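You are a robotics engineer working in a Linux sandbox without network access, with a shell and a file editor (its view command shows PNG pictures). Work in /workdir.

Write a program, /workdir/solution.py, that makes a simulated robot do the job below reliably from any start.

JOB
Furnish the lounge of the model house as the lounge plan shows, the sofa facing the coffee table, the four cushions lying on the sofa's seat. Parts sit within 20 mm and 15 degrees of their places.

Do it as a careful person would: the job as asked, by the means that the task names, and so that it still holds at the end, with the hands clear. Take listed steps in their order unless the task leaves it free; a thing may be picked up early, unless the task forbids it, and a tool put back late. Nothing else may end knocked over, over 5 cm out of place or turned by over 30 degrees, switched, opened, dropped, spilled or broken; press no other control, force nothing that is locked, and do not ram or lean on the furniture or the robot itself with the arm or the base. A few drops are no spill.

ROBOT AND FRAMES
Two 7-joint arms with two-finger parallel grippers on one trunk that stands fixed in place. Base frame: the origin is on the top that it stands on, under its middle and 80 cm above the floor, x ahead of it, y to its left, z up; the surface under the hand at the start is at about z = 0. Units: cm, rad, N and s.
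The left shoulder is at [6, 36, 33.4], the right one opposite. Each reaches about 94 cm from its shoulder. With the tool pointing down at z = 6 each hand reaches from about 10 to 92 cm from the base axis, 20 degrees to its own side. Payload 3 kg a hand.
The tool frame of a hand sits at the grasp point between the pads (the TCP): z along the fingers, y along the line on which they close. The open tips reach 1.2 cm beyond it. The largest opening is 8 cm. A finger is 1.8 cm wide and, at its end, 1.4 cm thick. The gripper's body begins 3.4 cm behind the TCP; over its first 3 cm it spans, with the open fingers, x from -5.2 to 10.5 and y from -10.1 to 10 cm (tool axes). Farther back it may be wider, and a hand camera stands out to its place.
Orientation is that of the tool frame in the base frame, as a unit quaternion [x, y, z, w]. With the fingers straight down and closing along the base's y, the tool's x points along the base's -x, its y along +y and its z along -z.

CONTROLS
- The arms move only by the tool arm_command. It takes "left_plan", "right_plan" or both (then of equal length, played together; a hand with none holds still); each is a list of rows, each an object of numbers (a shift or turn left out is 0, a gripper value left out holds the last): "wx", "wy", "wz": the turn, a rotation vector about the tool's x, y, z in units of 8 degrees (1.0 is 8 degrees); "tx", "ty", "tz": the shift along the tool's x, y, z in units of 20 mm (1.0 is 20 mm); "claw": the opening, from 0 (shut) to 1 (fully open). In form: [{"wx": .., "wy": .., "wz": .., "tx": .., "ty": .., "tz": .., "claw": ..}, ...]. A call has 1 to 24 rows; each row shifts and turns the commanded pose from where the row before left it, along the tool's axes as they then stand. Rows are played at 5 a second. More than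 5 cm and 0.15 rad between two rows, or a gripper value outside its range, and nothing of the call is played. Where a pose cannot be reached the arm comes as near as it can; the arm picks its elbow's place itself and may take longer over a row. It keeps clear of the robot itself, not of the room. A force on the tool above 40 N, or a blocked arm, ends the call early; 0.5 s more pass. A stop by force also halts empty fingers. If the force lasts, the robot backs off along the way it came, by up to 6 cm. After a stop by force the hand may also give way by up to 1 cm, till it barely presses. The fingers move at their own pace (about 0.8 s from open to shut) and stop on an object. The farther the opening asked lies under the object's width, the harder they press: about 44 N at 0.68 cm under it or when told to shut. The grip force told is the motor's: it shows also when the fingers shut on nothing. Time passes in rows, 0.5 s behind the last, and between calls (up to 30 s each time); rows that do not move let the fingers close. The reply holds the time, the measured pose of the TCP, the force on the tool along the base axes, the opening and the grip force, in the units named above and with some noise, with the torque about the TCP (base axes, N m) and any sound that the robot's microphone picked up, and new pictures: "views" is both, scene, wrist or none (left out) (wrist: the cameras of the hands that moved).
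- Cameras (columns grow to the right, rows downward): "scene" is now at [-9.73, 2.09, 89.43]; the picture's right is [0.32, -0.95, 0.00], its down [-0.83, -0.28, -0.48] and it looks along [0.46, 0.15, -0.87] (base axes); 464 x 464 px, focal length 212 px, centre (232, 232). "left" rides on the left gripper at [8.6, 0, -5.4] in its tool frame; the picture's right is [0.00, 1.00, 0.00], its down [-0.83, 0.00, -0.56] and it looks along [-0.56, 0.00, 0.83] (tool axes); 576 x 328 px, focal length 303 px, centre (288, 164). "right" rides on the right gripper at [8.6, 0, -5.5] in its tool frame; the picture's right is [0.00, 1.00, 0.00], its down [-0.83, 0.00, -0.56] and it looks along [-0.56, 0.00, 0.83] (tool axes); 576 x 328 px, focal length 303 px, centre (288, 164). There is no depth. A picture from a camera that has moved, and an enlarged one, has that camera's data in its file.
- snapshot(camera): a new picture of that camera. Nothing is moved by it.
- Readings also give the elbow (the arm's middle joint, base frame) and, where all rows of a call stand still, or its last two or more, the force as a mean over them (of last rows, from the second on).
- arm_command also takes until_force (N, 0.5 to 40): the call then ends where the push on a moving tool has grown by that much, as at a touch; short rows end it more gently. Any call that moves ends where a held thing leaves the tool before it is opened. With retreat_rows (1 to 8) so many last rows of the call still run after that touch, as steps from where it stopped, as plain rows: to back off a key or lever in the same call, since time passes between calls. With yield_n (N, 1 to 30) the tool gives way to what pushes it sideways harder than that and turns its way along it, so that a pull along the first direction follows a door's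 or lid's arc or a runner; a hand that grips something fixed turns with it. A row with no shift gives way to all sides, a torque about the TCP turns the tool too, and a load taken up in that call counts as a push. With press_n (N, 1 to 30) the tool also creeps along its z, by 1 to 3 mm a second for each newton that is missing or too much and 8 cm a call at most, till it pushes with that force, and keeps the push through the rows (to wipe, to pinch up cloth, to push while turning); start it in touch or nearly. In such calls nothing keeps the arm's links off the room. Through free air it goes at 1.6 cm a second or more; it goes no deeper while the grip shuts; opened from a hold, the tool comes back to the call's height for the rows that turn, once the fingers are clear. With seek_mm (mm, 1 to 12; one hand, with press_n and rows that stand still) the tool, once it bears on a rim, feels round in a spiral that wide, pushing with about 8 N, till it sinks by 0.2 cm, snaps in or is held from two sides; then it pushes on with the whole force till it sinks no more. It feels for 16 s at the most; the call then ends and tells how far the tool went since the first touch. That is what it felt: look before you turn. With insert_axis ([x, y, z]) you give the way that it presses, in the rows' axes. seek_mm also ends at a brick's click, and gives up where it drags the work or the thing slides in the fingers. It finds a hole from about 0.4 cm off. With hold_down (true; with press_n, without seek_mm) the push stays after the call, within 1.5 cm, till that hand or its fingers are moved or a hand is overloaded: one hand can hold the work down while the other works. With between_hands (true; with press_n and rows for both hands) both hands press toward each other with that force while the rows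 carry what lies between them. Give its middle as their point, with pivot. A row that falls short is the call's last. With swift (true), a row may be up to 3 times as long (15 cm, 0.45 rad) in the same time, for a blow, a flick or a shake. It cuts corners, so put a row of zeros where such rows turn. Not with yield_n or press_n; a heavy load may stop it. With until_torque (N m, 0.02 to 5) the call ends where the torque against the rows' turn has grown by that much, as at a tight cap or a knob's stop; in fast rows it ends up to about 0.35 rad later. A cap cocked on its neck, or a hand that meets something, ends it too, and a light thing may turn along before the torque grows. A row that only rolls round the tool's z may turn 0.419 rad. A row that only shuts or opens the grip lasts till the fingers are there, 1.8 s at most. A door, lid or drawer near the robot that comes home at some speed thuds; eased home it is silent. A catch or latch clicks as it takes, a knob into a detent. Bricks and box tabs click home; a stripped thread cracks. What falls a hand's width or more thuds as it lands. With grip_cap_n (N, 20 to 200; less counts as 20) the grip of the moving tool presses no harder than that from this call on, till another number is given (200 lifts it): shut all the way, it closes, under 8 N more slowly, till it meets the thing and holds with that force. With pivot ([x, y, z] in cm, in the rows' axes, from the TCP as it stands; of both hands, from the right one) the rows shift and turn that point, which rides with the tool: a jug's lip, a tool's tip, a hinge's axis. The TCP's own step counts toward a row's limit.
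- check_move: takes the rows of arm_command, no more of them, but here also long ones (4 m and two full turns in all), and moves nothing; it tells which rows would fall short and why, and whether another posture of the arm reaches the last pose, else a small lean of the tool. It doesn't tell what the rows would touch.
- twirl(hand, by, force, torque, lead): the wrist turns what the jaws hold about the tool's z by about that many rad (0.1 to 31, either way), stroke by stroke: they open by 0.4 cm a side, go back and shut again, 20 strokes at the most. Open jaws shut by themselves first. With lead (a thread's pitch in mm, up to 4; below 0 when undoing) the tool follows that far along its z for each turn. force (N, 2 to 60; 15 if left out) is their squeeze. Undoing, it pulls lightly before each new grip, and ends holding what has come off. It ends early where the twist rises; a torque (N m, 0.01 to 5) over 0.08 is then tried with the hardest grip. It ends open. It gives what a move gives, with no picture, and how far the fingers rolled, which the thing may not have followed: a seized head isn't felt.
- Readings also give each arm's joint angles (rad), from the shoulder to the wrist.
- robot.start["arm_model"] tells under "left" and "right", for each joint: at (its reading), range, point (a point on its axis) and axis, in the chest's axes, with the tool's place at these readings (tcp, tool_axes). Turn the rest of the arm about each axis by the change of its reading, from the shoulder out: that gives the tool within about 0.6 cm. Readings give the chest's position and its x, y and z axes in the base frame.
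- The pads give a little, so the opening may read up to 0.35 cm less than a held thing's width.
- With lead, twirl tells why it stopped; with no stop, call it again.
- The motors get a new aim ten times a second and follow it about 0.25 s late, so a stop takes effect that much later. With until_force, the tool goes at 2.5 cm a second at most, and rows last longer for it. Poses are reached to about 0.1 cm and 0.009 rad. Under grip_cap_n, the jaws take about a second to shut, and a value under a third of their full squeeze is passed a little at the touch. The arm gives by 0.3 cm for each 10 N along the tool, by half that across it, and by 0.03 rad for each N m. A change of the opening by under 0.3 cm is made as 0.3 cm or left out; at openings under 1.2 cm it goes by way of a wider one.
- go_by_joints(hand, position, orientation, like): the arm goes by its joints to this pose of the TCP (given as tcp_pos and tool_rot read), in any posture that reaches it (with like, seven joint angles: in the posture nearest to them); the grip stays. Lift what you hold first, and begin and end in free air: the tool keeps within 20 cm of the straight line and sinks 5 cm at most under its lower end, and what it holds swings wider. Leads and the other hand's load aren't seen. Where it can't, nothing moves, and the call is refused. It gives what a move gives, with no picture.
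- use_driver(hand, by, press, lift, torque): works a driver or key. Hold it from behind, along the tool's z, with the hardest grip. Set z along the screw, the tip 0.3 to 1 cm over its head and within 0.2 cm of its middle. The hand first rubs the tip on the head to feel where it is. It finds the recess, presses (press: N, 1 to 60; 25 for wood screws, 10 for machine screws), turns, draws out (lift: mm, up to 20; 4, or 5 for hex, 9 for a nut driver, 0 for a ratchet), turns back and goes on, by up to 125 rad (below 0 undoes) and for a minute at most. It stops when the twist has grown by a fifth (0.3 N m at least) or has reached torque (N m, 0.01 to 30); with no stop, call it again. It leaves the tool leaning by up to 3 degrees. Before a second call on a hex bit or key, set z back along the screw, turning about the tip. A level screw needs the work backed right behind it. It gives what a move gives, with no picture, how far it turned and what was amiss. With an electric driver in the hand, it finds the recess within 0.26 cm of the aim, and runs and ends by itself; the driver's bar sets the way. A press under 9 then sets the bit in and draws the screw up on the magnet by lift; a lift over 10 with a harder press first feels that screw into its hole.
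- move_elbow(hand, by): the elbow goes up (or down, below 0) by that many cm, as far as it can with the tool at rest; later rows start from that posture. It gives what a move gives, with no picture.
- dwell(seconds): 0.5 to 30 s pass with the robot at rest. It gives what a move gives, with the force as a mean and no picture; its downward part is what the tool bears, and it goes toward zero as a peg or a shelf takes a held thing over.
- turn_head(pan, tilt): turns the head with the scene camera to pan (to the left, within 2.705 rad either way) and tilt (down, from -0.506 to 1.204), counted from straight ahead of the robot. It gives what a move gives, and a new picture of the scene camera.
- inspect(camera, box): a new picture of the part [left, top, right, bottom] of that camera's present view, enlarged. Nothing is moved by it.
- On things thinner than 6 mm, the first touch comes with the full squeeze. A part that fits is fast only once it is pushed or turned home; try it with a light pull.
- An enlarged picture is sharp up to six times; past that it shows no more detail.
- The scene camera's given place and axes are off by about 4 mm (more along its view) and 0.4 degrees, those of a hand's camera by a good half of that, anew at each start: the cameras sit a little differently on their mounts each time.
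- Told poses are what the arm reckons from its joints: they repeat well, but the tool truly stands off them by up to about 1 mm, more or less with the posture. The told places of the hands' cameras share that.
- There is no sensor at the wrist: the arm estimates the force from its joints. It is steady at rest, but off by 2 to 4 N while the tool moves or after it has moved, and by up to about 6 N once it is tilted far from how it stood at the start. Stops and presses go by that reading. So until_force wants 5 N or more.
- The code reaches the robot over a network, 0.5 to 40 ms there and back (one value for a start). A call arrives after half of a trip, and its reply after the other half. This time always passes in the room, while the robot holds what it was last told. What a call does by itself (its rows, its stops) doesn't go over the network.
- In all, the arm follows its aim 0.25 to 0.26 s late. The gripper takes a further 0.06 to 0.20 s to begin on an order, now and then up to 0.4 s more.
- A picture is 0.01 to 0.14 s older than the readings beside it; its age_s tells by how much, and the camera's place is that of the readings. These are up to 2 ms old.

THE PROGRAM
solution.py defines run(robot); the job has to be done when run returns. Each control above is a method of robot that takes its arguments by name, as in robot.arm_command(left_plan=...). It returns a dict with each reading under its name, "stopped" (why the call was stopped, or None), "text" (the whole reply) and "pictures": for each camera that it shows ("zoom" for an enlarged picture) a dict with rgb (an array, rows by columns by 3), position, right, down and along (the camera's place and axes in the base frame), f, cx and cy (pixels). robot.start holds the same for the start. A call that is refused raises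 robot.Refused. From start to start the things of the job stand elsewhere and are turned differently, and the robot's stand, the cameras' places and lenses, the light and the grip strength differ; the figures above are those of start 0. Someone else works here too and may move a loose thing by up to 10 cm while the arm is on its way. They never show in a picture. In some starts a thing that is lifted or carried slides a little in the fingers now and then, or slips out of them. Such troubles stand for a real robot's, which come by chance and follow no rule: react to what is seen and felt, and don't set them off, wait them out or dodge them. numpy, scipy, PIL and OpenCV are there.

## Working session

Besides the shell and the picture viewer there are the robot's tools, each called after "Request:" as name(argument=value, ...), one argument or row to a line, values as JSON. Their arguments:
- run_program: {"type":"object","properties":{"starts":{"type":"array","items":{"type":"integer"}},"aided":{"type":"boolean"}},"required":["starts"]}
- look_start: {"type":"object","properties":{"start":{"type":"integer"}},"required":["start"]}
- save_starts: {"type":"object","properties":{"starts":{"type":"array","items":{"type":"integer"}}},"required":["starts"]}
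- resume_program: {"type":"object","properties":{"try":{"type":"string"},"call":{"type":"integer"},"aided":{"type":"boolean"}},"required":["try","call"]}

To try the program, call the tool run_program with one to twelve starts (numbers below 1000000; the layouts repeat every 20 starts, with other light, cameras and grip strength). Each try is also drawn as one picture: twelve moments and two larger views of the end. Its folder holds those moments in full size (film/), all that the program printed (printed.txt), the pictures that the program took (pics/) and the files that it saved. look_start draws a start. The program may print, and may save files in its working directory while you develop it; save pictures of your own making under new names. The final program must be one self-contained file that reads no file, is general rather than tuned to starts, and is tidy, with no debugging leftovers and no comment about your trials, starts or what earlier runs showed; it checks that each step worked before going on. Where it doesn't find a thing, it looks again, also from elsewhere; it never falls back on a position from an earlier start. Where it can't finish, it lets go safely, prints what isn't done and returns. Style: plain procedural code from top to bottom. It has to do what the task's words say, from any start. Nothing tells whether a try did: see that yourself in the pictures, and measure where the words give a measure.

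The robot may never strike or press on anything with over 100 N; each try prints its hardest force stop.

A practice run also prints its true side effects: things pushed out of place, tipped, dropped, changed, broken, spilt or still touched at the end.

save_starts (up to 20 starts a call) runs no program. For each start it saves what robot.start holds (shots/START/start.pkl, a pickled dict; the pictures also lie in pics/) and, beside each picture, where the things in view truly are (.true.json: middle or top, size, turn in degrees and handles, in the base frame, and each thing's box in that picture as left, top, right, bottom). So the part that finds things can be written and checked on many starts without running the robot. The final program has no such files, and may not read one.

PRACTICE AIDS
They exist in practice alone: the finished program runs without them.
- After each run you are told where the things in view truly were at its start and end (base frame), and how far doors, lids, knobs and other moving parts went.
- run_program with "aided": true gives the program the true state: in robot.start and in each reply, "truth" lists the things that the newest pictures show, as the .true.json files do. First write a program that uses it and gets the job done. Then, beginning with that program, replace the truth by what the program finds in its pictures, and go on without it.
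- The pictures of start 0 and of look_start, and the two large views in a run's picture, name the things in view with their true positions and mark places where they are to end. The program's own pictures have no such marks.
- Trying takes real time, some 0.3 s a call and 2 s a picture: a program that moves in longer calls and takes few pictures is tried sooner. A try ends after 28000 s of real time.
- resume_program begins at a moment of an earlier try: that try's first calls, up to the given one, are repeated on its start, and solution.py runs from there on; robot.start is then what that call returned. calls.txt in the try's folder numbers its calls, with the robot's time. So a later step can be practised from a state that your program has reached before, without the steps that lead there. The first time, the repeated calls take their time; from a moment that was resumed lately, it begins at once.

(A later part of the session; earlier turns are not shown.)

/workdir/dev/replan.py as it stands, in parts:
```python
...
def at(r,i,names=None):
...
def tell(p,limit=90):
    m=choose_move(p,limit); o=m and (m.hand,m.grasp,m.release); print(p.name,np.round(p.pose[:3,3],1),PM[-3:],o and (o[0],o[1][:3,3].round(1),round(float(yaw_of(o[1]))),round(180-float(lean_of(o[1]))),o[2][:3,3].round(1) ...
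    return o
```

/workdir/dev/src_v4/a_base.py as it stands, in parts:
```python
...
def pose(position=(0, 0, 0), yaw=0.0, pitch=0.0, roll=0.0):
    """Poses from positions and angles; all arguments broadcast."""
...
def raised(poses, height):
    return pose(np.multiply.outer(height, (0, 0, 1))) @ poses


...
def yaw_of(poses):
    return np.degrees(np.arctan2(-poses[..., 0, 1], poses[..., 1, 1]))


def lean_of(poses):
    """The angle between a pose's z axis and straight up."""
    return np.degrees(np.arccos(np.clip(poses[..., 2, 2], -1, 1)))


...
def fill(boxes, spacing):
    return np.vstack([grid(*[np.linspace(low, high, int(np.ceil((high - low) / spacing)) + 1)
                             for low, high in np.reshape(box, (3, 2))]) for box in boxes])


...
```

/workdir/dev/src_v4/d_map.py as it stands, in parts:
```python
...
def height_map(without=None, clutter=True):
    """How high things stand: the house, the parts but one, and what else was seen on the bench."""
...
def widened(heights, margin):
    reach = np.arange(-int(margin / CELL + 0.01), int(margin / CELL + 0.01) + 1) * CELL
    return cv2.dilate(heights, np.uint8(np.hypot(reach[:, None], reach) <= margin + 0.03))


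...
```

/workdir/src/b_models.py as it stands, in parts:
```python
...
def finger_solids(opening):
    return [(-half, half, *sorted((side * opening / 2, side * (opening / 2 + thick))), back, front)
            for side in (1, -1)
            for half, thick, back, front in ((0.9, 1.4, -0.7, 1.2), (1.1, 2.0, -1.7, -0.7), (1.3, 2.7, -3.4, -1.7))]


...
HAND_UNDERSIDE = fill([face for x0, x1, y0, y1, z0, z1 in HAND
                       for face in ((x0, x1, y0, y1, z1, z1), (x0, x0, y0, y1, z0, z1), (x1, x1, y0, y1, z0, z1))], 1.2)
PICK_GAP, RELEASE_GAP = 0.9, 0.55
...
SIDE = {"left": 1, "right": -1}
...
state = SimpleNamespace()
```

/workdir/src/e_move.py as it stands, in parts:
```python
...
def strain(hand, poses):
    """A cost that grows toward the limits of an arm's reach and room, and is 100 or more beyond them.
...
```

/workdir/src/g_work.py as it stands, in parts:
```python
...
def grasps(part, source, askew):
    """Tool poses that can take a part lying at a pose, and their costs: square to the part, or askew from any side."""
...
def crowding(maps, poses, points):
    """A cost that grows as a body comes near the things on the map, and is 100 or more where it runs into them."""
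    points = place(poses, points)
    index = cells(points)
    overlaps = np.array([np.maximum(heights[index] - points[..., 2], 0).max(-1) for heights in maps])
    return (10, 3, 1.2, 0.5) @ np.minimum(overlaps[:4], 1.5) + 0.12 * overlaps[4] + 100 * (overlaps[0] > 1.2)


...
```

```bash
cd /workdir && cat dev/debug.py dev/replan.py dev/cmap.py dev/show.py dev/ed.py dev/build.sh dev/short.sh dev/final.py; ls runs | tail -30
```

```text
# ======== debug wrapper (practice only)
import pickle, time, functools
KN={'miniature grey sofa':SOFA,'miniature cushion':CUSHION,'miniature console table':CONSOLE,'miniature potted palm':PALM,'miniature floor lamp':LAMP,'miniature coffee table':COFFEE_TABLE}
LOG=[]; DB=SimpleNamespace(truth=[],calls=0,t0=time.time(),file=None,tag='',n=0,all={})
def say(*a): print('[%3d]'%DB.calls,*a,file=DB.file,flush=True)
def r2(v,n=2): return np.round(np.asarray(v,float),n).tolist()
class Proxy:
    def __init__(s,r): s.r=r; s.start=r.start; s.Refused=r.Refused
    def __getattr__(s,n):
        def f(**k):
            DB.calls+=1; out=getattr(s.r,n)(**k)
            if n in('snapshot','inspect'): DB.truth=out.get('truth') or []
            if out.get('stopped'): say('   STOP',n,out['stopped'],'w',[out.get(h+'_gripper_width') for h in SIDE])
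            snd=[l for l in out['text'].split('\n') if 'sound' in l or 'heard' in l]
            if snd: say('   SOUND',snd)
            if n=='check_move' and 'short' in out['text']: say('   CHECK',list(k)[0],len(list(k.values())[0]),'rows',out['text'][out['text'].find('('):][:110])
            if n=='go_by_joints' and abs(np.subtract(state.readings[k['hand']+'_joint angles'],k['like'])).max()>.9: say('   BYJOINTS',k['hand'],state.readings[k['hand']+'_tcp_pos'],state.readings[k['hand']+'_joint angles'])
            return out
        return f
def terr(kind,P):
    if P is None: return 'none'
    c=[t for t in DB.truth if KN.get(t['name']) is kind]
    if not c: return 'at %s (no truth)'%r2(P[:3,3],1)
    t=min(c,key=lambda t:np.linalg.norm(np.array(t['centre'])-P[:3,3]))
    return 'err %s yaw %.0f lean %.0f/%s'%(','.join('%.2f'%x for x in place(P,[(0,0,t['size'][2]/2)])[0]-t['centre']),wrap(yaw_of(P)-t['yaw']-90,360/kind.symmetry),lean_of(P),t['tilt'])
def hook(name,after,before=None):
    f=globals()[name]
    def g(*a,**k):
        if before: before(*a,**k)
        out=f(*a,**k)
        try: after(out,*a,**k)
        except Exception as e: say('DEBUGERR',name,repr(e))
        return out
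    globals()[name]=g
def _mv(out,picture,camera,hidden):
    p=dict(picture); p['rgb']=cv2.imencode('.png',p['rgb'])[1]; out.id=len(LOG)
    LOG.append(dict(picture=p,shift=camera.shift,hidden=hidden,truth=DB.truth,call=DB.calls,readings={k:v for k,v in state.readings.items() if k not in('pictures','truth')},tag=DB.tag))
hook('make_view',_mv)
EV=[]
def tag(t): return lambda *a,**k: setattr(DB,'tag',t+' '+' '.join(x.name for x in a if hasattr(x,'name')))
hook('calibrate',lambda o,h: say('calib',h,r2(state.cameras[h].shift),state.cameras[h].sure),tag('calib'))
hook('fix_house',lambda _,o: say('house',r2(o[:3,3]),r2(yaw_of(o))))
hook('scan',lambda o,t,zoom=1,yaw=0,slant=0:(say(' scan',r2(t,1),round(zoom,1),yaw,'views',[v.id for v in o]),EV.append(('scan',[v.id for v in o],t,zoom,state.clutter.astype(np.float32)))),tag('scan'))
def _se(o,kind,views,spots,count,hd):
    nm=[k for k,v in KN.items() if v is kind][0][10:]
    if o and o[0][1]>kind.least-.06 or len(spots)<2000: say('   search'+' PERCHED'*bool(hd>0),nm,'; '.join('%.2f %s'%(s,terr(kind,p))+(' tint %.2f'%blueness(p,views) if kind is CUSHION else '') if i<count and s>kind.least-.06 else '%.2f'%s for i,(p,s) in enumerate([x for x in o if kind is not CUSHION or len(spots)<2000 or lean_of(x[0])<45][:count+1])))
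hook('search',_se)
def _rf(o,*a,**k): DB.last=o
hook('refine',_rf)
hook('glance',lambda o,h,part,e:(say('  glance',part.name,'#%d'%(len(LOG)-1),'%.2f'%DB.last[1],terr(part.kind,DB.last[0]),'' if o is not None else 'REJECTED'),EV.append(('glance',len(LOG)-1,part.name,e))),tag('glance'))
DB.pm=[]
hook('plan_moves',lambda o,*a,**k: DB.pm.append(min(m.cost for m in o) if o else 999))
def _pm(o,part,limit):
    o=o and (o.hand+' ASKEW'*bool(abs(o.cost-DB.pm[-1])<1e-6 and part.kind.span),o.grasp,o.release)
    say(' plan',part.name,'direct/via',r2(DB.pm[-3 if part.kind.span else -2:],1),*((o[0],'pick',r2(o[1][:3,3],1),'yaw %.0f lean %.0f'%(yaw_of(o[1]),180-lean_of(o[1])),'drop',r2(o[2][:3,3],1),'yaw %.0f lean %.0f'%(yaw_of(o[2]),180-lean_of(o[2]))) if o else ['NONE']))
hook('choose_move',_pm)
hook('follow',lambda o,h,poses,*a,**k: o or state.readings['stopped'] or say('   FELL SHORT',h,r2(tool(h)[:3,3],1),'of',r2(poses[-1][:3,3],1),'elbows',state.readings['left_elbow'],state.readings['right_elbow'],'q',state.readings[h+'_joint angles'],[l for l in state.readings['text'].split('\n') if 'short' in l or 'reach' in l]))
hook('lower',lambda o,h,t: say('  lower stop %.2f'%o,'F',state.readings[h+'_contact_force']))
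hook('pick',lambda o,part,h,*a: say('  pick','ok' if o is not None else 'FAILED','w',opening(h)))
hook('park',lambda o,h: abs(np.subtract(state.readings[h+'_joint angles'],PARKED_JOINTS)).max()>.1 and say('  PARKED ODD',h,state.readings[h+'_joint angles']))
hook('carry',lambda o,part,h,*a: say('  carry',o,'w',opening(h),'at',r2(tool(h)[:3,3],1)))
hook('make_move',lambda o,part,*a: say('MOVED',part.name,in_place(part),'t=%.0f clock %.0f'%(time.time()-DB.t0,state.readings['clock'])))
_run=run
def run(robot):
    DB.file=open('log.txt','w')
    try:
        _run(Proxy(robot))
    finally:
        pickle.dump(dict(views=LOG,events=EV,house=getattr(state,'house',None)),open('log.pkl','wb'))
        say('END t=%.0f cpu=%.0f'%(time.time()-DB.t0,time.process_time()))
# rebuild a planning state from a run's log: at(run, view)
exec(open('dev/p.py').read())
def at(r,i,names=None):
    L=runlog(r); state.readings={}
    for h in SIDE:
        P=parking(h); state.readings[h+'_tcp_pos']=P[:3,3]; state.readings[h+'_tool_rot']=Rotation.from_matrix(P[:3,:3]).as_quat()
    state.parts = {name: SimpleNamespace(name=name, kind=kind, spot=np.array(spot), base=base, nudge=nudge, pose=None,last_seen=None, failed=[], mistaken=[]) for name, kind, spot, base, nudge in PLAN}
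    fix_house(L['house']); e=[e for e in L['events'] if e[0]=='scan' and e[1] and e[1][0]<=i][-1]; state.clutter=e[4].astype(float); T=[]
    for k in range(i,-1,-1):
        for t in L['views'][k]['truth']:
            if t['name'] in KN and 'size' in t:
                same=[o for o in T if o['name']==t['name']]
                if len(same)<(4 if 'cushion' in t['name'] else 1) and all(np.linalg.norm(np.subtract(o['centre'],t['centre']))>1 for o in same): T.append(t)
    pairs=sorted(((np.linalg.norm(t['centre'][:2]-place(state.house,[p.spot])[0,:2]),j,p.name) for j,t in enumerate(T) for p in state.parts.values() if KN[t['name']] is p.kind))
    used=set()
    for d,j,n in pairs:
        p=state.parts[n]; t=T[j]
        if j not in used and p.pose is None: used.add(j); note(p,tpose(t))
    return L
reachable=lambda *a: True; make_way=lambda h: None
_pm=plan_moves; PM=[]
def plan_moves(*a,**k): o=_pm(*a,**k); PM.append(round(float(min([m.cost for m in o]+[999])),1)); return o
def tell(p,limit=90):
    m=choose_move(p,limit); o=m and (m.hand,m.grasp,m.release); print(p.name,np.round(p.pose[:3,3],1),PM[-3:],o and (o[0],o[1][:3,3].round(1),round(float(yaw_of(o[1]))),round(180-float(lean_of(o[1]))),o[2][:3,3].round(1),round(float(yaw_of(o[2]))),round(180-float(lean_of(o[2])))))
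    return o
# dev/cmap.py RUN/START:viewid ... : clutter map after the scan that holds this view
exec(open('dev/p.py').read())
ims=[]
for a in sys.argv[1:]:
    r,i=a.split('#'); r='runs/%03d_start%s'%(int(r.split('/')[0]),r.split('/')[1]); L=runlog(r); i=int(i)
    e=[e for e in L['events'] if e[0]=='scan' and e[1] and e[1][0]<=i][-1]
    H=L['house'][:3,3]; S=9
    im=np.full((62*S,62*S,3),255,np.uint8)
    def px(p): return np.int32(np.stack([(H[1]-20-p[...,1])*S,(H[0]+30-p[...,0])*S],-1))
    T=ltruth(L,[k for k in range(i+1)])
    for t in T:
        cv2.polylines(im,[px(place(tpose(t),corners((-t['size'][1]/2,t['size'][1]/2,-t['size'][0]/2,t['size'][0]/2,0,0))[[0,2,6,4]]))],True,(170,170,170),1)
    P=e[4]; P=P[np.argsort(P[:,2])]
    col=cv2.applyColorMap(np.uint8(np.clip(P[:,2]/7,0,1)*255)[:,None],cv2.COLORMAP_JET)[:,0,::-1]
    for p,c in zip(px(P),col): cv2.circle(im,tuple(map(int,p)),1,tuple(map(int,c)),-1)
    cv2.putText(im,a,(4,14),0,.5,(0,0,255),1); ims.append(im)
save('v/a.png',tile(ims,2))
# dev/show.py 15/12#69 ... : white-balanced pictures
exec(open('dev/p.py').read())
ims=[]; C={}
for a in sys.argv[2:]:
    r,i=a.split('#'); r='runs/%03d_start%s'%(int(r.split('/')[0]),r.split('/')[1]); L=C.setdefault(r,None) or runlog(r); C[r]=L; i=int(i)
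    lview(L,i); im=np.uint8(np.clip(lpic(L,i)['rgb']*L['gains'][lhand(L,i)],0,255)); im=cv2.resize(im,(576,328)).copy(); cv2.putText(im,a,(4,14),0,.5,(0,0,255),1); ims.append(im)
save('v/a.png',tile(ims,int(sys.argv[1])))
def sub(f,a,b):
    f='/workdir/'+f; s=open(f).read(); assert s.count(a)==1,(f,a,s.count(a)); open(f,'w').write(s.replace(a,b))
def between(f,a,b,new):
    f='/workdir/'+f; s=open(f).read(); i=s.index(a); j=s.index(b,i) if b else len(s); open(f,'w').write(s[:i]+new+s[j:])
A,B,C,D,M,F,G=['src/'+n+'.py' for n in 'a_base b_models c_see d_map e_move f_look g_work'.split()]
#!/bin/bash
cd /workdir; cat src/*.py > solution.py
[ -n "$1" ] && cat dev/debug.py >> solution.py
python3 -m py_compile solution.py && wc -l solution.py
#!/bin/bash
# only what went wrong in a run
grep -a "STOP\|FAILED\|REJECTED\|NONE\|SOUND\|FELL\|BYJOINTS\|CHECK\|MOVED.*False\|carry False\|END" $1/log.txt | grep -v "as much as was asked" | sed 's/ the commanded pose.*//; s/arm_command stopped in //' | cut -c1-${W:-150} | head -${N:-25}
# dev/final.py RUNDIR... : last true pose of each part against the plan
exec(open('dev/p.py').read())
HS={0:(45,46),7:(45,46),10:(45,46),6:(45,51),9:(40,51),3:(45,56),11:(40,56),19:(45,61),18:(45,66)}
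for r in sys.argv[1:]:
    L=runlog(r); n=int(r.split('start')[1].split('_')[0].rstrip('/')); H=np.array(HS.get(n%20,(45,26)))
    T=[t for t in L['views'][-1]['truth'] if t['name'] in KN]
    out=[]
    for name,kind,spot,base,nudge in PLAN:
        c=[t for t in T if KN[t['name']] is kind]
        if not c: out.append(name+' unseen'); continue
        t=min(c,key=lambda t:np.linalg.norm(t['centre'][:2]-H-spot[:2])); e=t['centre'][:2]-H-spot[:2]
        out.append('%s %.1f,%.1f/%.0f'%(name[:6],*e,wrap(t['yaw']+90,360/kind.symmetry))+('' if t['tilt']<3 else ' TILT%d'%t['tilt']))
    print(r[5:],'house err',np.round(L['house'][:2,3]-H,2),'|',' '.join(out))
021_start0
021_start2
021_start5
021_start8
022_start9
023_start10
023_start17
023_start6
023_start9
024_start17
025_start101
025_start103
025_start107
025_start111
025_start118
025_start119
026_start18
026_start6
027_start6
028_start23
028_start38
028_start46
029_start58
029_start66
030_start100
030_start102
030_start114
030_start115
030_start116
030_start121
```

```bash
cd /workdir && grep -an "console" runs/030_start114/log.txt | head -40; cat dev/p.py
```

```text
13:[ 32]    search console table 0.88 err -0.07,-0.11,-0.05 yaw -0 lean 0/0; 0.43
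19:[ 42]    search console table 0.88 err -0.07,-0.10,-0.05 yaw -0 lean 0/0; 0.48
25:[ 52]    search console table 0.69 err -0.08,-0.04,-0.05 yaw 0 lean 0/0; 0.47
30:[ 65]    search console table 0.67 err 21.24,53.41,1.15 yaw 74 lean 0/0; 0.60
112:[338]    search console table 0.94 err -0.02,0.08,-0.05 yaw -0 lean 0/0; 0.51
113:[338]  plan console direct/via [13.0, 15.4] NONE
132:[400]    search console table 0.95 err -0.02,0.09,-0.05 yaw -0 lean 0/0; 0.34
133:[400]  plan console direct/via [128.0, 130.4] NONE
143:[426]    search console table 0.98 err -0.08,-0.07,-0.05 yaw -0 lean 0/0; 0.32
144:[426]  plan console direct/via [127.7, 130.5] NONE
154:[448]    search console table 0.97 err -0.08,-0.07,-0.05 yaw -0 lean 0/0; 0.33
155:[448]  plan console direct/via [127.7, 130.5] NONE
165:[470]    search console table 0.96 err -0.09,-0.08,-0.05 yaw -0 lean 0/0; 0.51
166:[470]  plan console direct/via [127.7, 130.5] NONE
import sys,time; sys.path.insert(0,'dev')
from u import *
for f in sorted(glob.glob('src/*.py')): exec(compile(open(f).read(),f,'exec'))
state.random=np.random.default_rng(0)
MOUNT=np.eye(4); MOUNT[:3,:3]=np.array([[0,1,0],[-.8277,0,-.5612],[-.5612,0,.8277]]).T; MOUNT[:3,3]=[8.6,0,-5.47]
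def tool_of(c):
    T=np.eye(4); T[:3,:3]=np.array([c['right'],c['down'],c['along']]).T; T[:3,3]=c['position']; return T@np.linalg.inv(MOUNT)
def fing(c,w=8): return [place(tool_of(c),corners(np.add(b,(-.1,.1)*3))) for b in finger_solids(w)]
def draw(im,v,model,T,sc=1):
    for col,w,S in model:
        for p in project(v,place(T,S[:,:3])):
            cv2.circle(im,tuple(np.int32(((p+.5)*sc-.5)*16)),16,(255,0,255) if col is None else (0,255,255) if w>0 else (0,0,255),-1,cv2.LINE_AA,4)
KN={'miniature grey sofa':SOFA,'miniature cushion':CUSHION,'miniature console table':CONSOLE,'miniature potted palm':PALM,'miniature floor lamp':LAMP,'miniature coffee table':COFFEE_TABLE}
KK=dict(sofa=SOFA,cushion=CUSHION,console=CONSOLE,palm=PALM,lamp=LAMP,coffee=COFFEE_TABLE)
def tpose(t): return pose([t['centre'][0],t['centre'][1],t['centre'][2]-t['size'][2]/2],t['yaw']+90)
def views_of(s,names):
    D=data(s); F=pickle.load(open('dev/fc.pkl','rb'))
    return [make_view(D[n][0],F[s],fing(D[n][0])) for n in names.split()]
def runlog(d): return pickle.load(open(d+'/log.pkl','rb'))
def lpic(L,i): return dict(L['views'][i]['picture'],rgb=cv2.imdecode(L['views'][i]['picture']['rgb'],1))
def lhand(L,i):
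    e=L['views'][i]; return min(SIDE,key=lambda h:np.linalg.norm(np.subtract(e['readings'][h+'_tcp_pos'],e['picture']['position'])))
def lview(L,i):
    e=L['views'][i]
    if 'gains' not in L: L['gains']={lhand(L,k):white_balance(lpic(L,k)) for k in (0,1)}
    return make_view(lpic(L,i),SimpleNamespace(shift=e['shift'],gains=L['gains'][lhand(L,i)]),e['hidden'])
def ltruth(L,ids):
    T=[]
    for i in ids[::-1]:
        for t in L['views'][i]['truth']:
            if 'size' in t and not any(t['name']==o['name'] and np.linalg.norm(np.subtract(t['centre'],o['centre']))<0.4 for o in T): T.append(t)
    return T
def terr(kind,P,truth):
    c=[t for t in truth if KN.get(t['name']) is kind]
    if not c: return None
    t=min(c,key=lambda t:np.linalg.norm(np.array(t['centre'])-P[:3,3]))
    return np.array([*(place(P,[(0,0,t['size'][2]/2)])[0]-t['centre']),wrap(yaw_of(P)-t['yaw']-90,360/kind.symmetry),lean_of(P),t['tilt']])
```

```bash
cd /workdir && sed -n '1,40p;108,170p' runs/030_start114/log.txt | cut -c1-220
```

```text
[  4] calib left [-0.06, -0.08, 0.29] True
[  6] calib right [-0.14, -0.44, -0.15] True
[  8] calib left [-0.08, -0.04, 0.26] True
[  9] house [44.85, 26.16, 0.0] 0.05
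[ 22]  scan [56.9, -26.8, 0.0] 1 0 views [4, 5, 6, 7]
[ 22]    search floor lamp 0.52 err 24.05,-19.36,-3.68 yaw -107 lean 99/0; 0.47
[ 22]    search cushion 0.51; 0.44; 0.44; 0.44; 0.40; 0.38
[ 22]    search potted palm 0.68 err 0.01,-0.27,-0.05 yaw -137 lean 0/0; 0.40
[ 32]  scan [45.9, -22.8, 0.0] 1 0 views [8, 9, 10, 11]
[ 32]    search floor lamp 0.56 err 24.01,-19.71,-3.48 yaw -109 lean 96/0; 0.51
[ 32]    search coffee table 0.96 err -0.11,-0.04,-0.05 yaw 0 lean 0/0; 0.45
[ 32]    search cushion 0.92 err -0.16,-0.01,0.00 yaw -0 lean 0/0 tint 0.17; 0.43; 0.41; 0.40; 0.40; 0.38
[ 32]    search console table 0.88 err -0.07,-0.11,-0.05 yaw -0 lean 0/0; 0.43
[ 32]    search potted palm 0.72 err -0.06,-0.07,-0.05 yaw -4 lean 0/0; 0.40
[ 42]  scan [34.9, -22.9, 0.0] 1 0 views [12, 13, 14, 15]
[ 42]    search floor lamp 0.74 err -0.12,-0.05,-0.05 yaw 0 lean 0/0; 0.52
[ 42]    search coffee table 0.94 err -0.10,-0.03,-0.05 yaw -0 lean 0/0; 0.49
[ 42]    search cushion 0.91 err -0.13,-0.01,0.00 yaw 0 lean 0/0 tint 0.16; 0.90 err -0.20,-0.01,0.00 yaw -0 lean 0/0 tint 0.15; 0.87 err -0.13,-0.09,0.00 yaw -1 lean 0/0 tint 0.01; 0.85 err -0.13,0.00,0.00 yaw -0 lean 0
[ 42]    search console table 0.88 err -0.07,-0.10,-0.05 yaw -0 lean 0/0; 0.48
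[ 42]    search potted palm 0.73 err -0.03,-0.07,-0.05 yaw -3 lean 0/0; 0.39
[ 52]  scan [23.9, -22.9, 0.0] 1 0 views [16, 17, 18, 19]
[ 52]    search floor lamp 0.57 err -0.09,-0.05,-0.05 yaw 1 lean 0/0; 0.48
[ 52]    search coffee table 0.91 err -0.11,-0.04,-0.05 yaw -0 lean 0/0; 0.54
[ 52]    search cushion 0.91 err -0.14,-0.03,0.00 yaw -0 lean 0/0 tint 0.15; 0.91 err -0.11,-0.01,0.00 yaw 0 lean 0/0 tint 0.16; 0.87 err -0.06,-0.11,0.00 yaw -1 lean 0/0 tint 0.01; 0.84 err -0.08,-0.01,0.00 yaw -0 lean 
[ 52]    search console table 0.69 err -0.08,-0.04,-0.05 yaw 0 lean 0/0; 0.47
[ 52]    search potted palm 0.66 at [38.4, -29.3, 0.0] (no truth); 0.34
[ 65]  scan [36.9, 16.2, 1.2] 1 0 views [20, 21, 22, 23]
[ 65]    search grey sofa 0.88 err 0.05,-0.02,-0.05 yaw -0 lean 0/0; 0.64
[ 65]    search cushion 0.46; 0.40; 0.36; 0.33; 0.33; 0.31
[ 65]    search console table 0.67 err 21.24,53.41,1.15 yaw 74 lean 0/0; 0.60
[ 65] house [44.95, 25.96, 0.0] -0.01
[ 78]  scan [24.4, -26.7, 3.5] 2.0 0 views [24, 25, 26, 27]
[ 78]    search floor lamp 0.66 err -0.12,-0.04,-0.05 yaw -2 lean 0/0; 0.35
[ 82]  plan lamp direct/via [4.6, 3.8] left pick [24.4, -26.7, 7.2] yaw -123 lean 0 drop [45.9, 5.0, 8.4] yaw -60 lean 0
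[ 86]   glance lamp #28 0.75 err -0.03,-0.01,-0.05 yaw 2 lean 0/0 
[ 90]   lower stop -0.06 F [-1.5, 0.2, 2.1]
[ 91]   pick ok w 2.09
[ 94]   carry True w 2.09 at [46.0, 4.9, 9.7]
[ 97]    STOP arm_command stopped in row 9 (left hand): the force on the tool changed by as much as was asked; the commanded pose now lies on the row's line, as far along as the tool got w [2.08, 8.0]
[ 97]   lower stop 0.35 F [0.8, 0.1, 1.9]
[322]   lower stop 0.06 F [0.7, 1.9, 1.0]
[328]   glance front blue cushion #69 0.94 err 0.12,0.05,-0.00 yaw 1 lean 0/0 
[328] MOVED front blue cushion True t=599 clock 542
[338]  scan [35.3, -14.6, 3.7] 1.4 0 views [70, 71, 72, 73]
[338]    search console table 0.94 err -0.02,0.08,-0.05 yaw -0 lean 0/0; 0.51
[338]  plan console direct/via [13.0, 15.4] NONE
[353]  scan [45.0, 16.0, 3.0] 1.4 90 views [74, 75, 76, 77]
[353]    search floor lamp 0.74 err 0.16,-0.21,-0.05 yaw -1 lean 0/0; 0.48
[353]    search grey sofa 0.86 err 0.03,-0.23,-0.05 yaw -0 lean 0/0; 0.67
[353]    search coffee table 0.84 err 0.20,-0.14,-0.05 yaw 0 lean 0/0; 0.44
[353]    search cushion 0.81 err 0.24,-0.12,-0.00 yaw 0 lean 0/0 tint 0.21; 0.52 err 0.43,1.06,0.65 yaw 16 lean 90/0 tint -0.03; 0.52 err 0.43,1.07,0.65 yaw 16 lean 90/0 tint 0.08; 0.52 err 0.43,1.06,0.65 yaw 16 lean 90/
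[353]    search cushion 0.82 err 0.14,-0.19,-0.00 yaw 0 lean 0/0 tint 0.03; 0.51; 0.51; 0.46; 0.45; 0.45
[353]    search cushion 0.79 err 0.20,-0.19,-0.00 yaw -0 lean 0/0 tint 0.19; 0.52 err 0.33,1.10,0.65 yaw -17 lean 90/0 tint -0.03; 0.52 err 0.33,1.09,0.65 yaw -17 lean 90/0 tint -0.02; 0.52; 0.45; 0.39
[364]  scan [25.4, -14.5, 0.6] 2.0 0 views [78, 79, 80, 81]
[364]    search cushion 0.92 err -0.08,-0.04,0.00 yaw -0 lean 0/0 tint 0.02; 0.52 err -0.52,0.03,0.65 yaw -33 lean 90/0 tint 0.01; 0.51; 0.49; 0.49; 0.41
[368]  plan front grey cushion direct/via [9.2, 12.2, 12.2] left pick [25.1, -15.1, 1.4] yaw -122 lean 12 drop [42.6, 16.9, 4.7] yaw -0 lean 12
[372]   glance front grey cushion #82 0.96 err -0.08,-0.02,-0.00 yaw -0 lean 0/0 
[376]   lower stop -0.00 F [0.9, 0.9, 4.2]
[377]   pick ok w 1.92
[381]   carry True w 1.92 at [42.6, 16.8, 7.9]
[384]   lower stop -0.01 F [-0.7, 0.2, 0.8]
[390]   glance front grey cushion #83 0.90 err 0.10,0.01,-0.00 yaw 1 lean 0/0 
[390] MOVED front grey cushion True t=693 clock 644
[400]  scan [35.4, -14.4, 3.7] 1.4 0 views [84, 85, 86, 87]
[400]    search console table 0.95 err -0.02,0.09,-0.05 yaw -0 lean 0/0; 0.34
[400]  plan console direct/via [128.0, 130.4] NONE
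[415]  scan [45.0, 16.0, 3.0] 1.4 90 views [88, 89, 90, 91]
[415]    search floor lamp 0.74 err 0.16,-0.18,-0.05 yaw 4 lean 0/0; 0.47
[415]    search grey sofa 0.86 err 0.01,-0.20,-0.05 yaw -0 lean 0/0; 0.66
[415]    search coffee table 0.84 err 0.18,-0.13,-0.05 yaw 0 lean 0/0; 0.44
[415]    search cushion 0.80 err 0.22,-0.14,-0.00 yaw 1 lean 0/0 tint 0.21; 0.52 err 0.20,1.03,0.65 yaw 15 lean 90/0 tint -0.05; 0.52 err 0.20,1.03,0.65 yaw 15 lean 90/0 tint -0.05; 0.51; 0.48; 0.45
[415]    search cushion 0.83 err 0.12,-0.23,-0.00 yaw -0 lean 0/0 tint 0.03; 0.53 err 0.07,1.01,0.65 yaw -13 lean 90/0 tint -0.12; 0.50; 0.48; 0.46; 0.45
[415]    search cushion 0.83 err 0.19,-0.20,-0.00 yaw -0 lean 0/0 tint 0.03; 0.55 err 0.63,1.03,0.65 yaw 16 lean 90/0 tint 0.02; 0.51; 0.50; 0.45; 0.41
[415]    search cushion 0.78 err 0.20,-0.14,-0.00 yaw 0 lean 0/0 tint 0.19; 0.54 err 0.54,1.11,0.65 yaw 16 lean 90/0 tint -0.01; 0.50; 0.45; 0.42; 0.39
[426]  scan [35.4, -14.4, 3.7] 1.4 0 views [92, 93, 94, 95]
[426]    search console table 0.98 err -0.08,-0.07,-0.05 yaw -0 lean 0/0; 0.32
[426]  plan console direct/via [127.7, 130.5] NONE
[437]  scan [45.0, 16.0, 3.0] 1.4 90 views [96, 97, 98, 99]
[437]    search floor lamp 0.74 err 0.16,-0.23,-0.05 yaw -3 lean 0/0; 0.48
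[437]    search grey sofa 0.86 err 0.04,-0.21,-0.05 yaw -0 lean 0/0; 0.61
[437]    search coffee table 0.83 err 0.19,-0.14,-0.05 yaw 0 lean 0/0; 0.43
[437]    search cushion 0.81 err 0.24,-0.17,-0.00 yaw 1 lean 0/0 tint 0.21; 0.52 err 0.31,1.02,0.65 yaw 16 lean 90/0 tint 0.09; 0.52 err 0.31,1.02,0.65 yaw 15 lean 90/0 tint 0.09; 0.44; 0.44; 0.39
[437]    search cushion 0.83 err 0.15,-0.25,-0.00 yaw -0 lean 0/0 tint 0.03; 0.54 err -0.02,0.98,0.65 yaw -14 lean 90/0 tint -0.03; 0.51; 0.49; 0.46; 0.44
[437]    search cushion 0.83 err 0.22,-0.22,-0.00 yaw -0 lean 0/0 tint 0.03; 0.54 err 0.50,1.01,0.65 yaw 16 lean 90/0 tint 0.02; 0.50; 0.44; 0.44; 0.42
[437]    search cushion 0.79 err 0.20,-0.15,-0.00 yaw 1 lean 0/0 tint 0.19; 0.54 err 0.48,1.07,0.65 yaw 18 lean 90/0 tint 0.09; 0.51; 0.51; 0.44; 0.40
[448]  scan [35.3, -14.6, 3.7] 1.4 0 views [100, 101, 102, 103]
[448]    search console table 0.97 err -0.08,-0.07,-0.05 yaw -0 lean 0/0; 0.33
[448]  plan console direct/via [127.7, 130.5] NONE
[459]  scan [45.0, 16.0, 3.0] 1.4 90 views [104, 105, 106, 107]
[459]    search floor lamp 0.72 err 0.14,-0.20,-0.05 yaw -0 lean 0/0; 0.48
[459]    search grey sofa 0.86 err 0.03,-0.20,-0.05 yaw -0 lean 0/0; 0.62
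[459]    search coffee table 0.82 err 0.17,-0.14,-0.05 yaw 0 lean 0/0; 0.43
[459]    search cushion 0.79 err 0.25,-0.15,-0.00 yaw 1 lean 0/0 tint 0.21; 0.53 err 0.24,1.02,0.65 yaw 15 lean 90/0 tint -0.06; 0.53 err 0.44,1.01,0.65 yaw 16 lean 90/0 tint 0.09; 0.44; 0.42; 0.39
[459]    search cushion 0.81 err 0.12,-0.24,-0.00 yaw -1 lean 0/0 tint 0.03; 0.55 err -0.08,0.98,0.65 yaw -12 lean 90/0 tint -0.05; 0.54 err 0.28,1.00,0.65 yaw 15 lean 90/0 tint 0.01; 0.48; 0.48; 0.46
[459]    search cushion 0.82 err 0.20,-0.21,-0.00 yaw -0 lean 0/0 tint 0.03; 0.55 err 0.51,1.01,0.65 yaw 16 lean 90/0 tint -0.02; 0.51; 0.44; 0.44; 0.43
[459]    search cushion 0.78 err 0.19,-0.15,-0.00 yaw -1 lean 0/0 tint 0.19; 0.55 err 0.41,1.08,0.65 yaw 17 lean 90/0 tint 0.08; 0.50; 0.47; 0.44; 0.40
[470]  scan [35.3, -14.6, 3.7] 1.4 0 views [108, 109, 110, 111]
[470]    search console table 0.96 err -0.09,-0.08,-0.05 yaw -0 lean 0/0; 0.51
[470]  plan console direct/via [127.7, 130.5] NONE
[481]  scan [45.0, 16.0, 3.0] 1.4 90 views [112, 113, 114, 115]
[481]    search floor lamp 0.72 err 0.15,-0.18,-0.05 yaw 3 lean 0/0; 0.47
[481]    search grey sofa 0.86 err 0.02,-0.21,-0.05 yaw -0 lean 0/0; 0.63
[481]    search coffee table 0.83 err 0.18,-0.15,-0.05 yaw 0 lean 0/0; 0.43
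```

```bash
cd /workdir && python3 dev/cmap.py 30/114#73 30/114#87 30/114#95 30/114#15 && cp v/a.png v/b.png && python3 dev/show.py 2 30/114#70 30/114#84 30/114#86 30/114#92
```

```text
(no output)
```

View /workdir/v/b.png

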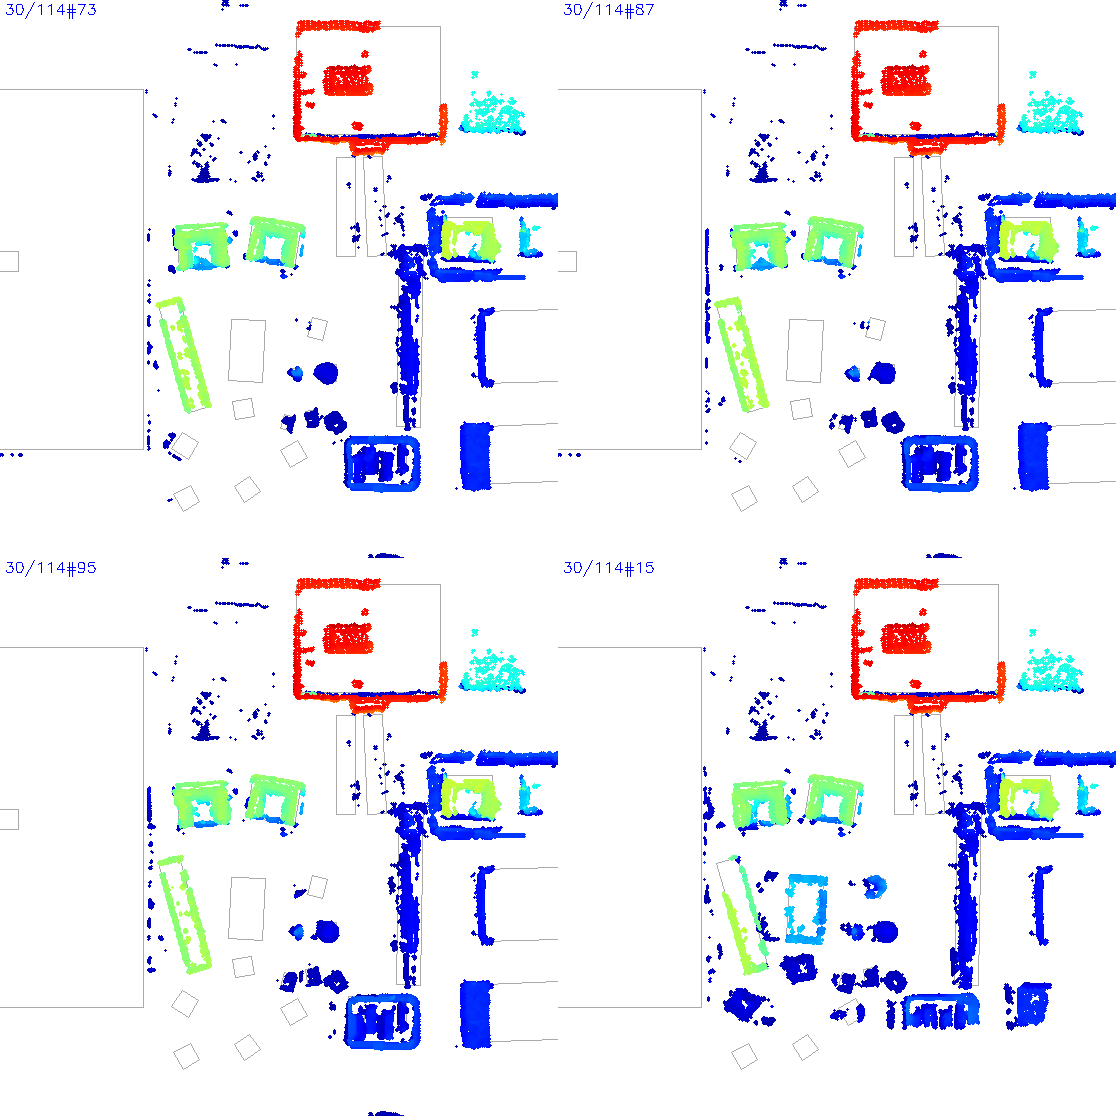

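View /workdir/v/a.png

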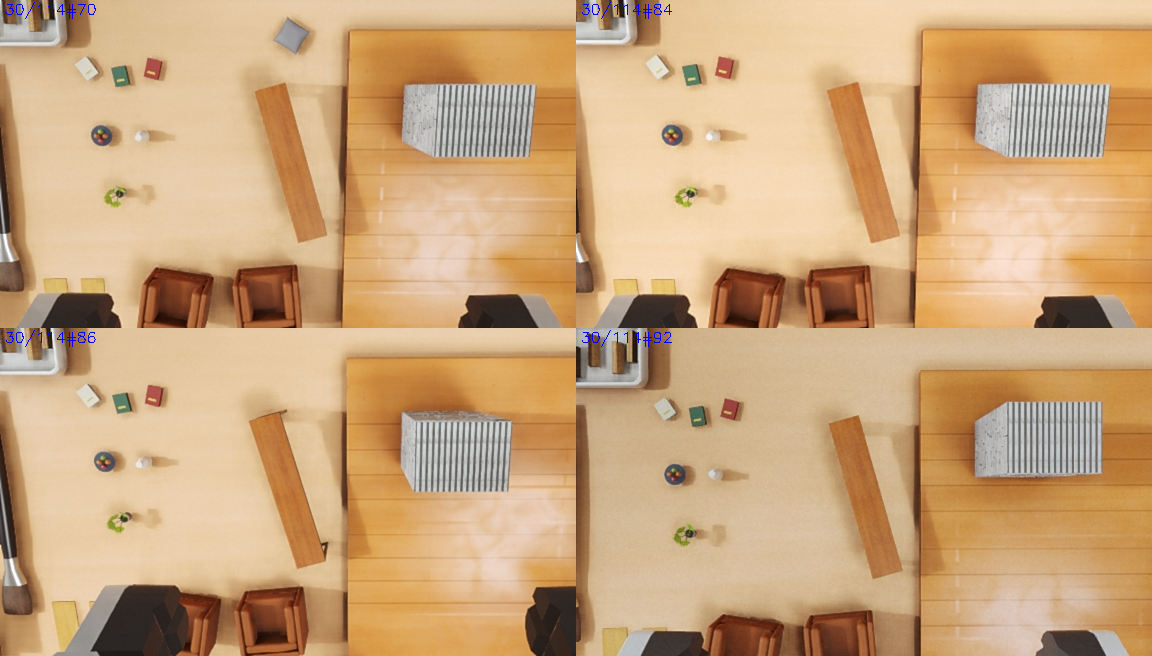

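```bash
cd /workdir && cat > /tmp/t1.py <<'EOF'
exec(open('dev/replan.py').read())
L=at('runs/030_start114',87)
part=state.parts['console']
print(part.pose.round(2), state.house.round(2))
for p in state.parts.values(): print(p.name, None if p.pose is None else p.pose[:3,3].round(1))
tell(part)
picks,costs=grasps(part,part.pose,False)
maps = [[widened(heights, margin) for margin in (0, 0.2, 0.5, 0.9, 1.4)] for heights in (height_map(part), height_map())]
f=fill(finger_solids(2.4+PICK_GAP),.4)
c1=crowding(maps[0],picks,f); c2=2*crowding(maps[1],picks,HAND_UNDERSIDE)
for i in np.argsort(costs+c1+c2)[:20]:
    print(picks[i,:3,3].round(1), 'yaw %.0f lean %.0f'%(yaw_of(picks[i]),180-lean_of(picks[i])), picks[i,:3,2].round(2), '%.1f %.1f %.1f'%(costs[i],c1[i],c2[i]), [round(float(strain(h,picks[i])),1) for h in SIDE], [round(float(strain(h,raised(picks[i],6))),1) for h in SIDE])
EOF
python3 /tmp/t1.py
```

```text
[[  0.96  -0.28   0.    35.4 ]
 [  0.28   0.96   0.   -14.5 ]
 [  0.     0.     1.     0.05]
 [  0.     0.     0.     1.  ]] [[ 1.    0.    0.   44.95]
 [-0.    1.    0.   25.96]
 [ 0.    0.    1.    0.  ]
 [ 0.    0.    0.    1.  ]]
lamp [54.2  9.3  1.2]
sofa [44.1 15.5  1.3]
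coffee table [44.  24.2  1.2]
back blue cushion [ 25.4 -14.6   0. ]
back grey cushion [45.8 16.8  3.3]
front grey cushion [42.  16.8  3.3]
front blue cushion [38.  16.7  3.3]
console [ 35.4 -14.5   0. ]
palm [ 38.4 -29.3   0.1]
console [ 35.4 -14.5   0. ] [124.6, 128.2, 131.2] None
[ 38.8 -13.5   3.7] yaw 16 lean 24 [-0.39 -0.11 -0.91] 3.3 0.0 0.0 [0.2, 0.0] [0.2, 0.0]
[ 38.8 -13.5   3.7] yaw 16 lean 12 [-0.2  -0.06 -0.98] 2.5 0.0 1.9 [0.2, 0.0] [0.2, 0.0]
[ 38.8 -13.5   3.7] yaw -164 lean 12 [-0.2  -0.06 -0.98] 2.5 0.0 1.9 [0.0, 0.2] [0.0, 0.2]
[ 38.8 -13.5   3.7] yaw -164 lean 24 [-0.39 -0.11 -0.91] 3.3 0.0 21.7 [0.0, 0.2] [0.0, 0.2]
[ 37.3 -13.9   3.7] yaw 16 lean 24 [-0.39 -0.11 -0.91] 2.6 0.0 241.9 [0.2, 0.0] [0.2, 0.0]
[ 37.3 -13.9   3.7] yaw -164 lean 24 [-0.39 -0.11 -0.91] 2.6 0.0 241.9 [0.0, 0.2] [0.0, 0.2]
[ 35.4 -14.5   3.7] yaw -164 lean 0 [-0. -0. -1.] 0.0 0.0 244.6 [0.0, 0.7] [0.0, 1.0]
[ 35.4 -14.5   3.7] yaw 16 lean 0 [ 0.  0. -1.] 0.0 0.0 244.6 [0.3, 0.6] [0.3, 0.9]
[ 36.4 -14.2   3.7] yaw 16 lean 24 [-0.39 -0.11 -0.91] 2.1 0.0 242.8 [0.3, 0.0] [0.3, 0.0]
[ 36.4 -14.2   3.7] yaw -164 lean 24 [-0.39 -0.11 -0.91] 2.1 0.0 242.8 [0.0, 0.1] [0.0, 0.1]
[ 36.4 -14.2   3.7] yaw -164 lean 0 [-0. -0. -1.] 0.5 0.0 244.6 [0.0, 0.4] [0.0, 0.8]
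[ 34.4 -14.8   3.7] yaw 16 lean 0 [ 0.  0. -1.] 0.5 0.0 244.6 [0.3, 0.8] [0.3, 1.2]
[ 36.4 -14.2   3.7] yaw 16 lean 0 [ 0.  0. -1.] 0.5 0.0 244.6 [0.3, 0.3] [0.3, 0.6]
[ 34.4 -14.8   3.7] yaw -164 lean 0 [-0. -0. -1.] 0.5 0.0 244.6 [0.0, 0.9] [0.0, 1.3]
[ 32.  -15.5   3.7] yaw 16 lean 24 [ 0.39  0.11 -0.91] 3.3 0.0 242.0 [0.4, 102.0] [0.4, 102.0]
[ 32.  -15.5   3.7] yaw -164 lean 24 [ 0.39  0.11 -0.91] 3.3 0.0 242.0 [0.0, 102.1] [0.0, 102.1]
[ 35.4 -14.5   3.7] yaw -164 lean 12 [-0.2  -0.06 -0.98] 0.8 0.0 244.7 [0.0, 0.1] [0.0, 0.1]
[ 35.4 -14.5   3.7] yaw 16 lean 12 [-0.2  -0.06 -0.98] 0.8 0.0 244.7 [0.3, 0.0] [0.3, 0.0]
[ 35.4 -14.5   3.7] yaw 16 lean 12 [ 0.2   0.06 -0.98] 0.8 0.0 244.7 [0.3, 1.3] [0.3, 1.9]
[ 35.4 -14.5   3.7] yaw -164 lean 12 [ 0.2   0.06 -0.98] 0.8 0.0 244.7 [0.0, 1.5] [0.0, 2.0]
```

```bash
cd /workdir && python3 dev/final.py runs/023* runs/025* runs/030* 2>&1 | cut -c1-260; grep -an "sofa" runs/030_start114/log.txt | head -8 | cut -c1-200; sed -n 40,60p runs/030_start114/log.txt | cut -c1-160
```

```text
023_start10 house err [-0.14 -0.05] | lamp -0.1,0.0/-3 sofa -0.1,0.3/0 coffee 0.0,0.0/0 back b -0.0,0.9/0 back g 0.1,0.9/0 front  0.0,0.9/0 front  0.0,0.8/0 consol 0.0,-0.8/0 palm -0.1,-0.9/4
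023_start17 house err [-0.09 -0.01] | lamp -0.0,0.0/-7 sofa -0.1,0.1/1 coffee 0.0,-0.1/-1 back b -0.3,0.7/1 back g -0.3,0.9/1 front  -0.3,0.8/1 front  -0.3,0.9/0 consol -0.1,-0.8/0 palm -0.2,-0.8/-2
023_start6 house err [-0.09 -0.24] | lamp -0.0,-0.3/2 sofa 0.1,0.1/0 coffee -0.1,-0.3/0 back b 0.1,0.7/0 back g 0.0,0.7/-1 front  0.0,0.8/-1 front  -0.2,0.8/-1 consol 0.1,-1.2/0 palm 0.0,-1.2/8
023_start9 house err [-0.26  0.21] | lamp -0.1,0.2/-2 sofa 0.0,0.4/0 coffee -0.1,0.2/0 back b -0.2,0.9/0 back g -0.2,1.3/0 front  -0.1,1.0/0 front  -0.2,1.0/0 consol -0.2,-0.7/0 palm -0.2,-0.7/10
025_start101 house err [-0.21 -0.07] | lamp -0.1,-0.1/-3 sofa -0.2,0.3/0 coffee -0.4,-0.1/0 back b -0.1,0.9/0 back g -0.3,0.8/0 front  -0.5,0.8/0 front  -0.4,0.9/0 consol -0.3,-0.9/0 palm -0.4,-10.4/96 TILT79
025_start103 house err [-0.08  0.06] | lamp -0.1,0.1/-2 sofa -0.1,0.3/0 coffee 0.0,0.1/0 back b -0.4,1.0/0 back g 0.0,1.1/0 front  -0.3,1.2/0 front  -0.2,1.1/0 consol 0.0,-0.7/0 palm -0.2,-0.8/-2
025_start107 house err [ 0.17 -0.06] | lamp -0.0,0.0/1 sofa 0.0,0.2/0 coffee 0.1,-0.2/0 back b -0.1,0.8/0 back g 0.1,1.0/-1 front  -0.1,0.8/-1 front  0.0,0.9/0 consol 0.1,-0.9/0 palm 0.2,-0.6/7
025_start111 house err [-0.13  0.09] | lamp -0.0,0.0/-4 sofa 0.1,0.5/-1 coffee 0.0,0.1/0 back b -0.2,1.2/0 back g -0.1,1.1/0 front  -0.1,1.1/0 front  -0.1,1.1/0 consol 0.1,-0.8/0 palm 0.0,-0.7/0
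025_start118 house err [0.07 0.02] | lamp 0.1,-0.1/-8 sofa 0.1,0.3/0 coffee 0.2,0.1/-1 back b -0.0,1.0/0 back g 0.0,0.9/0 front  0.0,1.0/-1 front  0.0,1.0/0 consol 0.1,-0.8/0 palm 0.1,-0.9/7
025_start119 house err [ 0.04 -0.08] | lamp -0.0,-0.1/-1 sofa 0.1,0.2/0 coffee 0.1,-0.2/0 back b -0.1,0.7/0 back g 0.1,1.0/1 front  0.0,1.0/0 front  0.1,0.8/1 consol -0.1,-0.9/0 palm 0.0,-1.0/2
030_start100 house err [0.1  0.13] | lamp 0.1,0.1/-3 sofa 0.3,0.3/0 coffee 0.2,0.0/0 back b 0.1,1.0/-1 back g 0.3,1.2/-1 front  0.2,1.1/-1 front  -0.2,1.1/0 TILT180 consol 0.1,-0.6/0 palm unseen
030_start102 house err [-0.04  0.2 ] | lamp 0.0,0.1/-10 sofa 0.1,0.6/0 coffee 0.1,0.1/0 back b 0.3,1.1/0 back g 0.0,1.4/0 front  0.3,1.3/0 front  0.4,1.1/0 consol 0.1,-0.6/0 palm -0.1,-0.7/1
030_start114 house err [-0.05 -0.04] | lamp -0.0,0.1/-3 sofa 0.1,0.0/0 coffee 0.0,-0.0/0 back b -0.2,0.6/0 back g -0.2,0.6/1 front  0.0,0.6/0 front  -0.2,0.5/0 consol -8.6,-24.9/16 palm unseen
030_start115 house err [-0.03 -0.11] | lamp 0.2,-0.2/-3 sofa 0.1,0.0/-1 coffee 0.1,-0.1/0 back b -0.0,0.6/-1 back g -0.1,0.7/0 front  0.0,0.8/0 front  0.2,0.7/-1 consol 0.1,-0.9/0 palm 0.0,-0.9/4
030_start116 house err [ 0.   -0.19] | lamp 0.0,-0.1/-9 sofa 0.1,0.1/0 coffee 0.0,-0.2/0 back b -0.1,0.9/1 back g -0.2,0.7/0 front  0.0,0.8/0 front  -0.1,0.6/0 consol 0.0,-0.9/0 palm -0.1,-0.8/3
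030_start121 house err [-0.09 -0.25] | lamp -0.2,-0.2/-7 sofa 0.1,0.0/0 coffee -0.1,-0.2/0 back b -0.2,0.5/0 back g -0.1,0.7/0 front  -0.2,0.6/0 front  0.0,0.6/0 consol -0.1,-1.1/0 palm 0.1,-0.7/13
28:[ 65]    search grey sofa 0.88 err 0.05,-0.02,-0.05 yaw -0 lean 0/0; 0.64
55:[151]    search grey sofa 0.88 err 0.01,-0.06,-0.05 yaw -0 lean 0/0; 0.85
56:[155]  plan sofa direct/via [0.8, 3.8] right pick [30.0, 27.9, 3.1] yaw 90 lean 0 drop [44.0, 15.8, 3.1] yaw -0 lean 0
57:[159]   glance sofa #40 0.77 err 0.13,-0.17,-0.05 yaw 0 lean 0/0 
63:[177]   glance sofa #41 0.78 err -0.24,-0.17,-0.05 yaw 0 lean 0/0 
64:[177] MOVED sofa True t=366 clock 293
116:[353]    search grey sofa 0.86 err 0.03,-0.23,-0.05 yaw -0 lean 0/0; 0.67
136:[415]    search grey sofa 0.86 err 0.01,-0.20,-0.05 yaw -0 lean 0/0; 0.66
[ 97]   lower stop 0.35 F [0.8, 0.1, 1.9]
[103]   glance lamp #29 0.86 err -0.00,-0.03,-0.05 yaw 3 lean 0/0 
[103] MOVED lamp False t=252 clock 175
[113]  scan [45.9, 5.0, 4.7] 2.0 0 views [30, 31, 32, 33]
[113]    search floor lamp 0.76 err 0.03,0.07,-0.05 yaw -0 lean 0/0; 0.34
[117]  plan lamp direct/via [0.8, 3.7] right pick [45.9, 5.1, 8.4] yaw 89 lean 0 drop [54.2, 9.2, 8.4] yaw 90 lean 0
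[121]   glance lamp #34 0.80 err 0.04,-0.18,-0.05 yaw 2 lean 0/0 
[125]   lower stop 0.06 F [-0.5, 0.8, 1.0]
[126]   pick ok w 2.14
[128]   carry True w 2.14 at [54.2, 9.2, 10.0]
[131]    STOP arm_command stopped in row 11 (right hand): the force on the tool changed by as much as was asked; the commanded pose now lies on the row's line, 
[131]   lower stop 0.30 F [-1.1, -0.7, 0.2]
[137]   glance lamp #35 0.81 err 0.03,-0.17,-0.05 yaw 6 lean 0/0 
[137] MOVED lamp True t=297 clock 225
[151]  scan [30.1, 28.0, 4.2] 1.0 0 views [36, 37, 38, 39]
[151]    search grey sofa 0.88 err 0.01,-0.06,-0.05 yaw -0 lean 0/0; 0.85
[155]  plan sofa direct/via [0.8, 3.8] right pick [30.0, 27.9, 3.1] yaw 90 lean 0 drop [44.0, 15.8, 3.1] yaw -0 lean 0
[159]   glance sofa #40 0.77 err 0.13,-0.17,-0.05 yaw 0 lean 0/0 
[164]   lower stop -0.04 F [-0.2, 0.0, -0.4]
[165]   pick ok w 5.81
[168]   carry True w 5.81 at [43.9, 15.7, 4.5]
```

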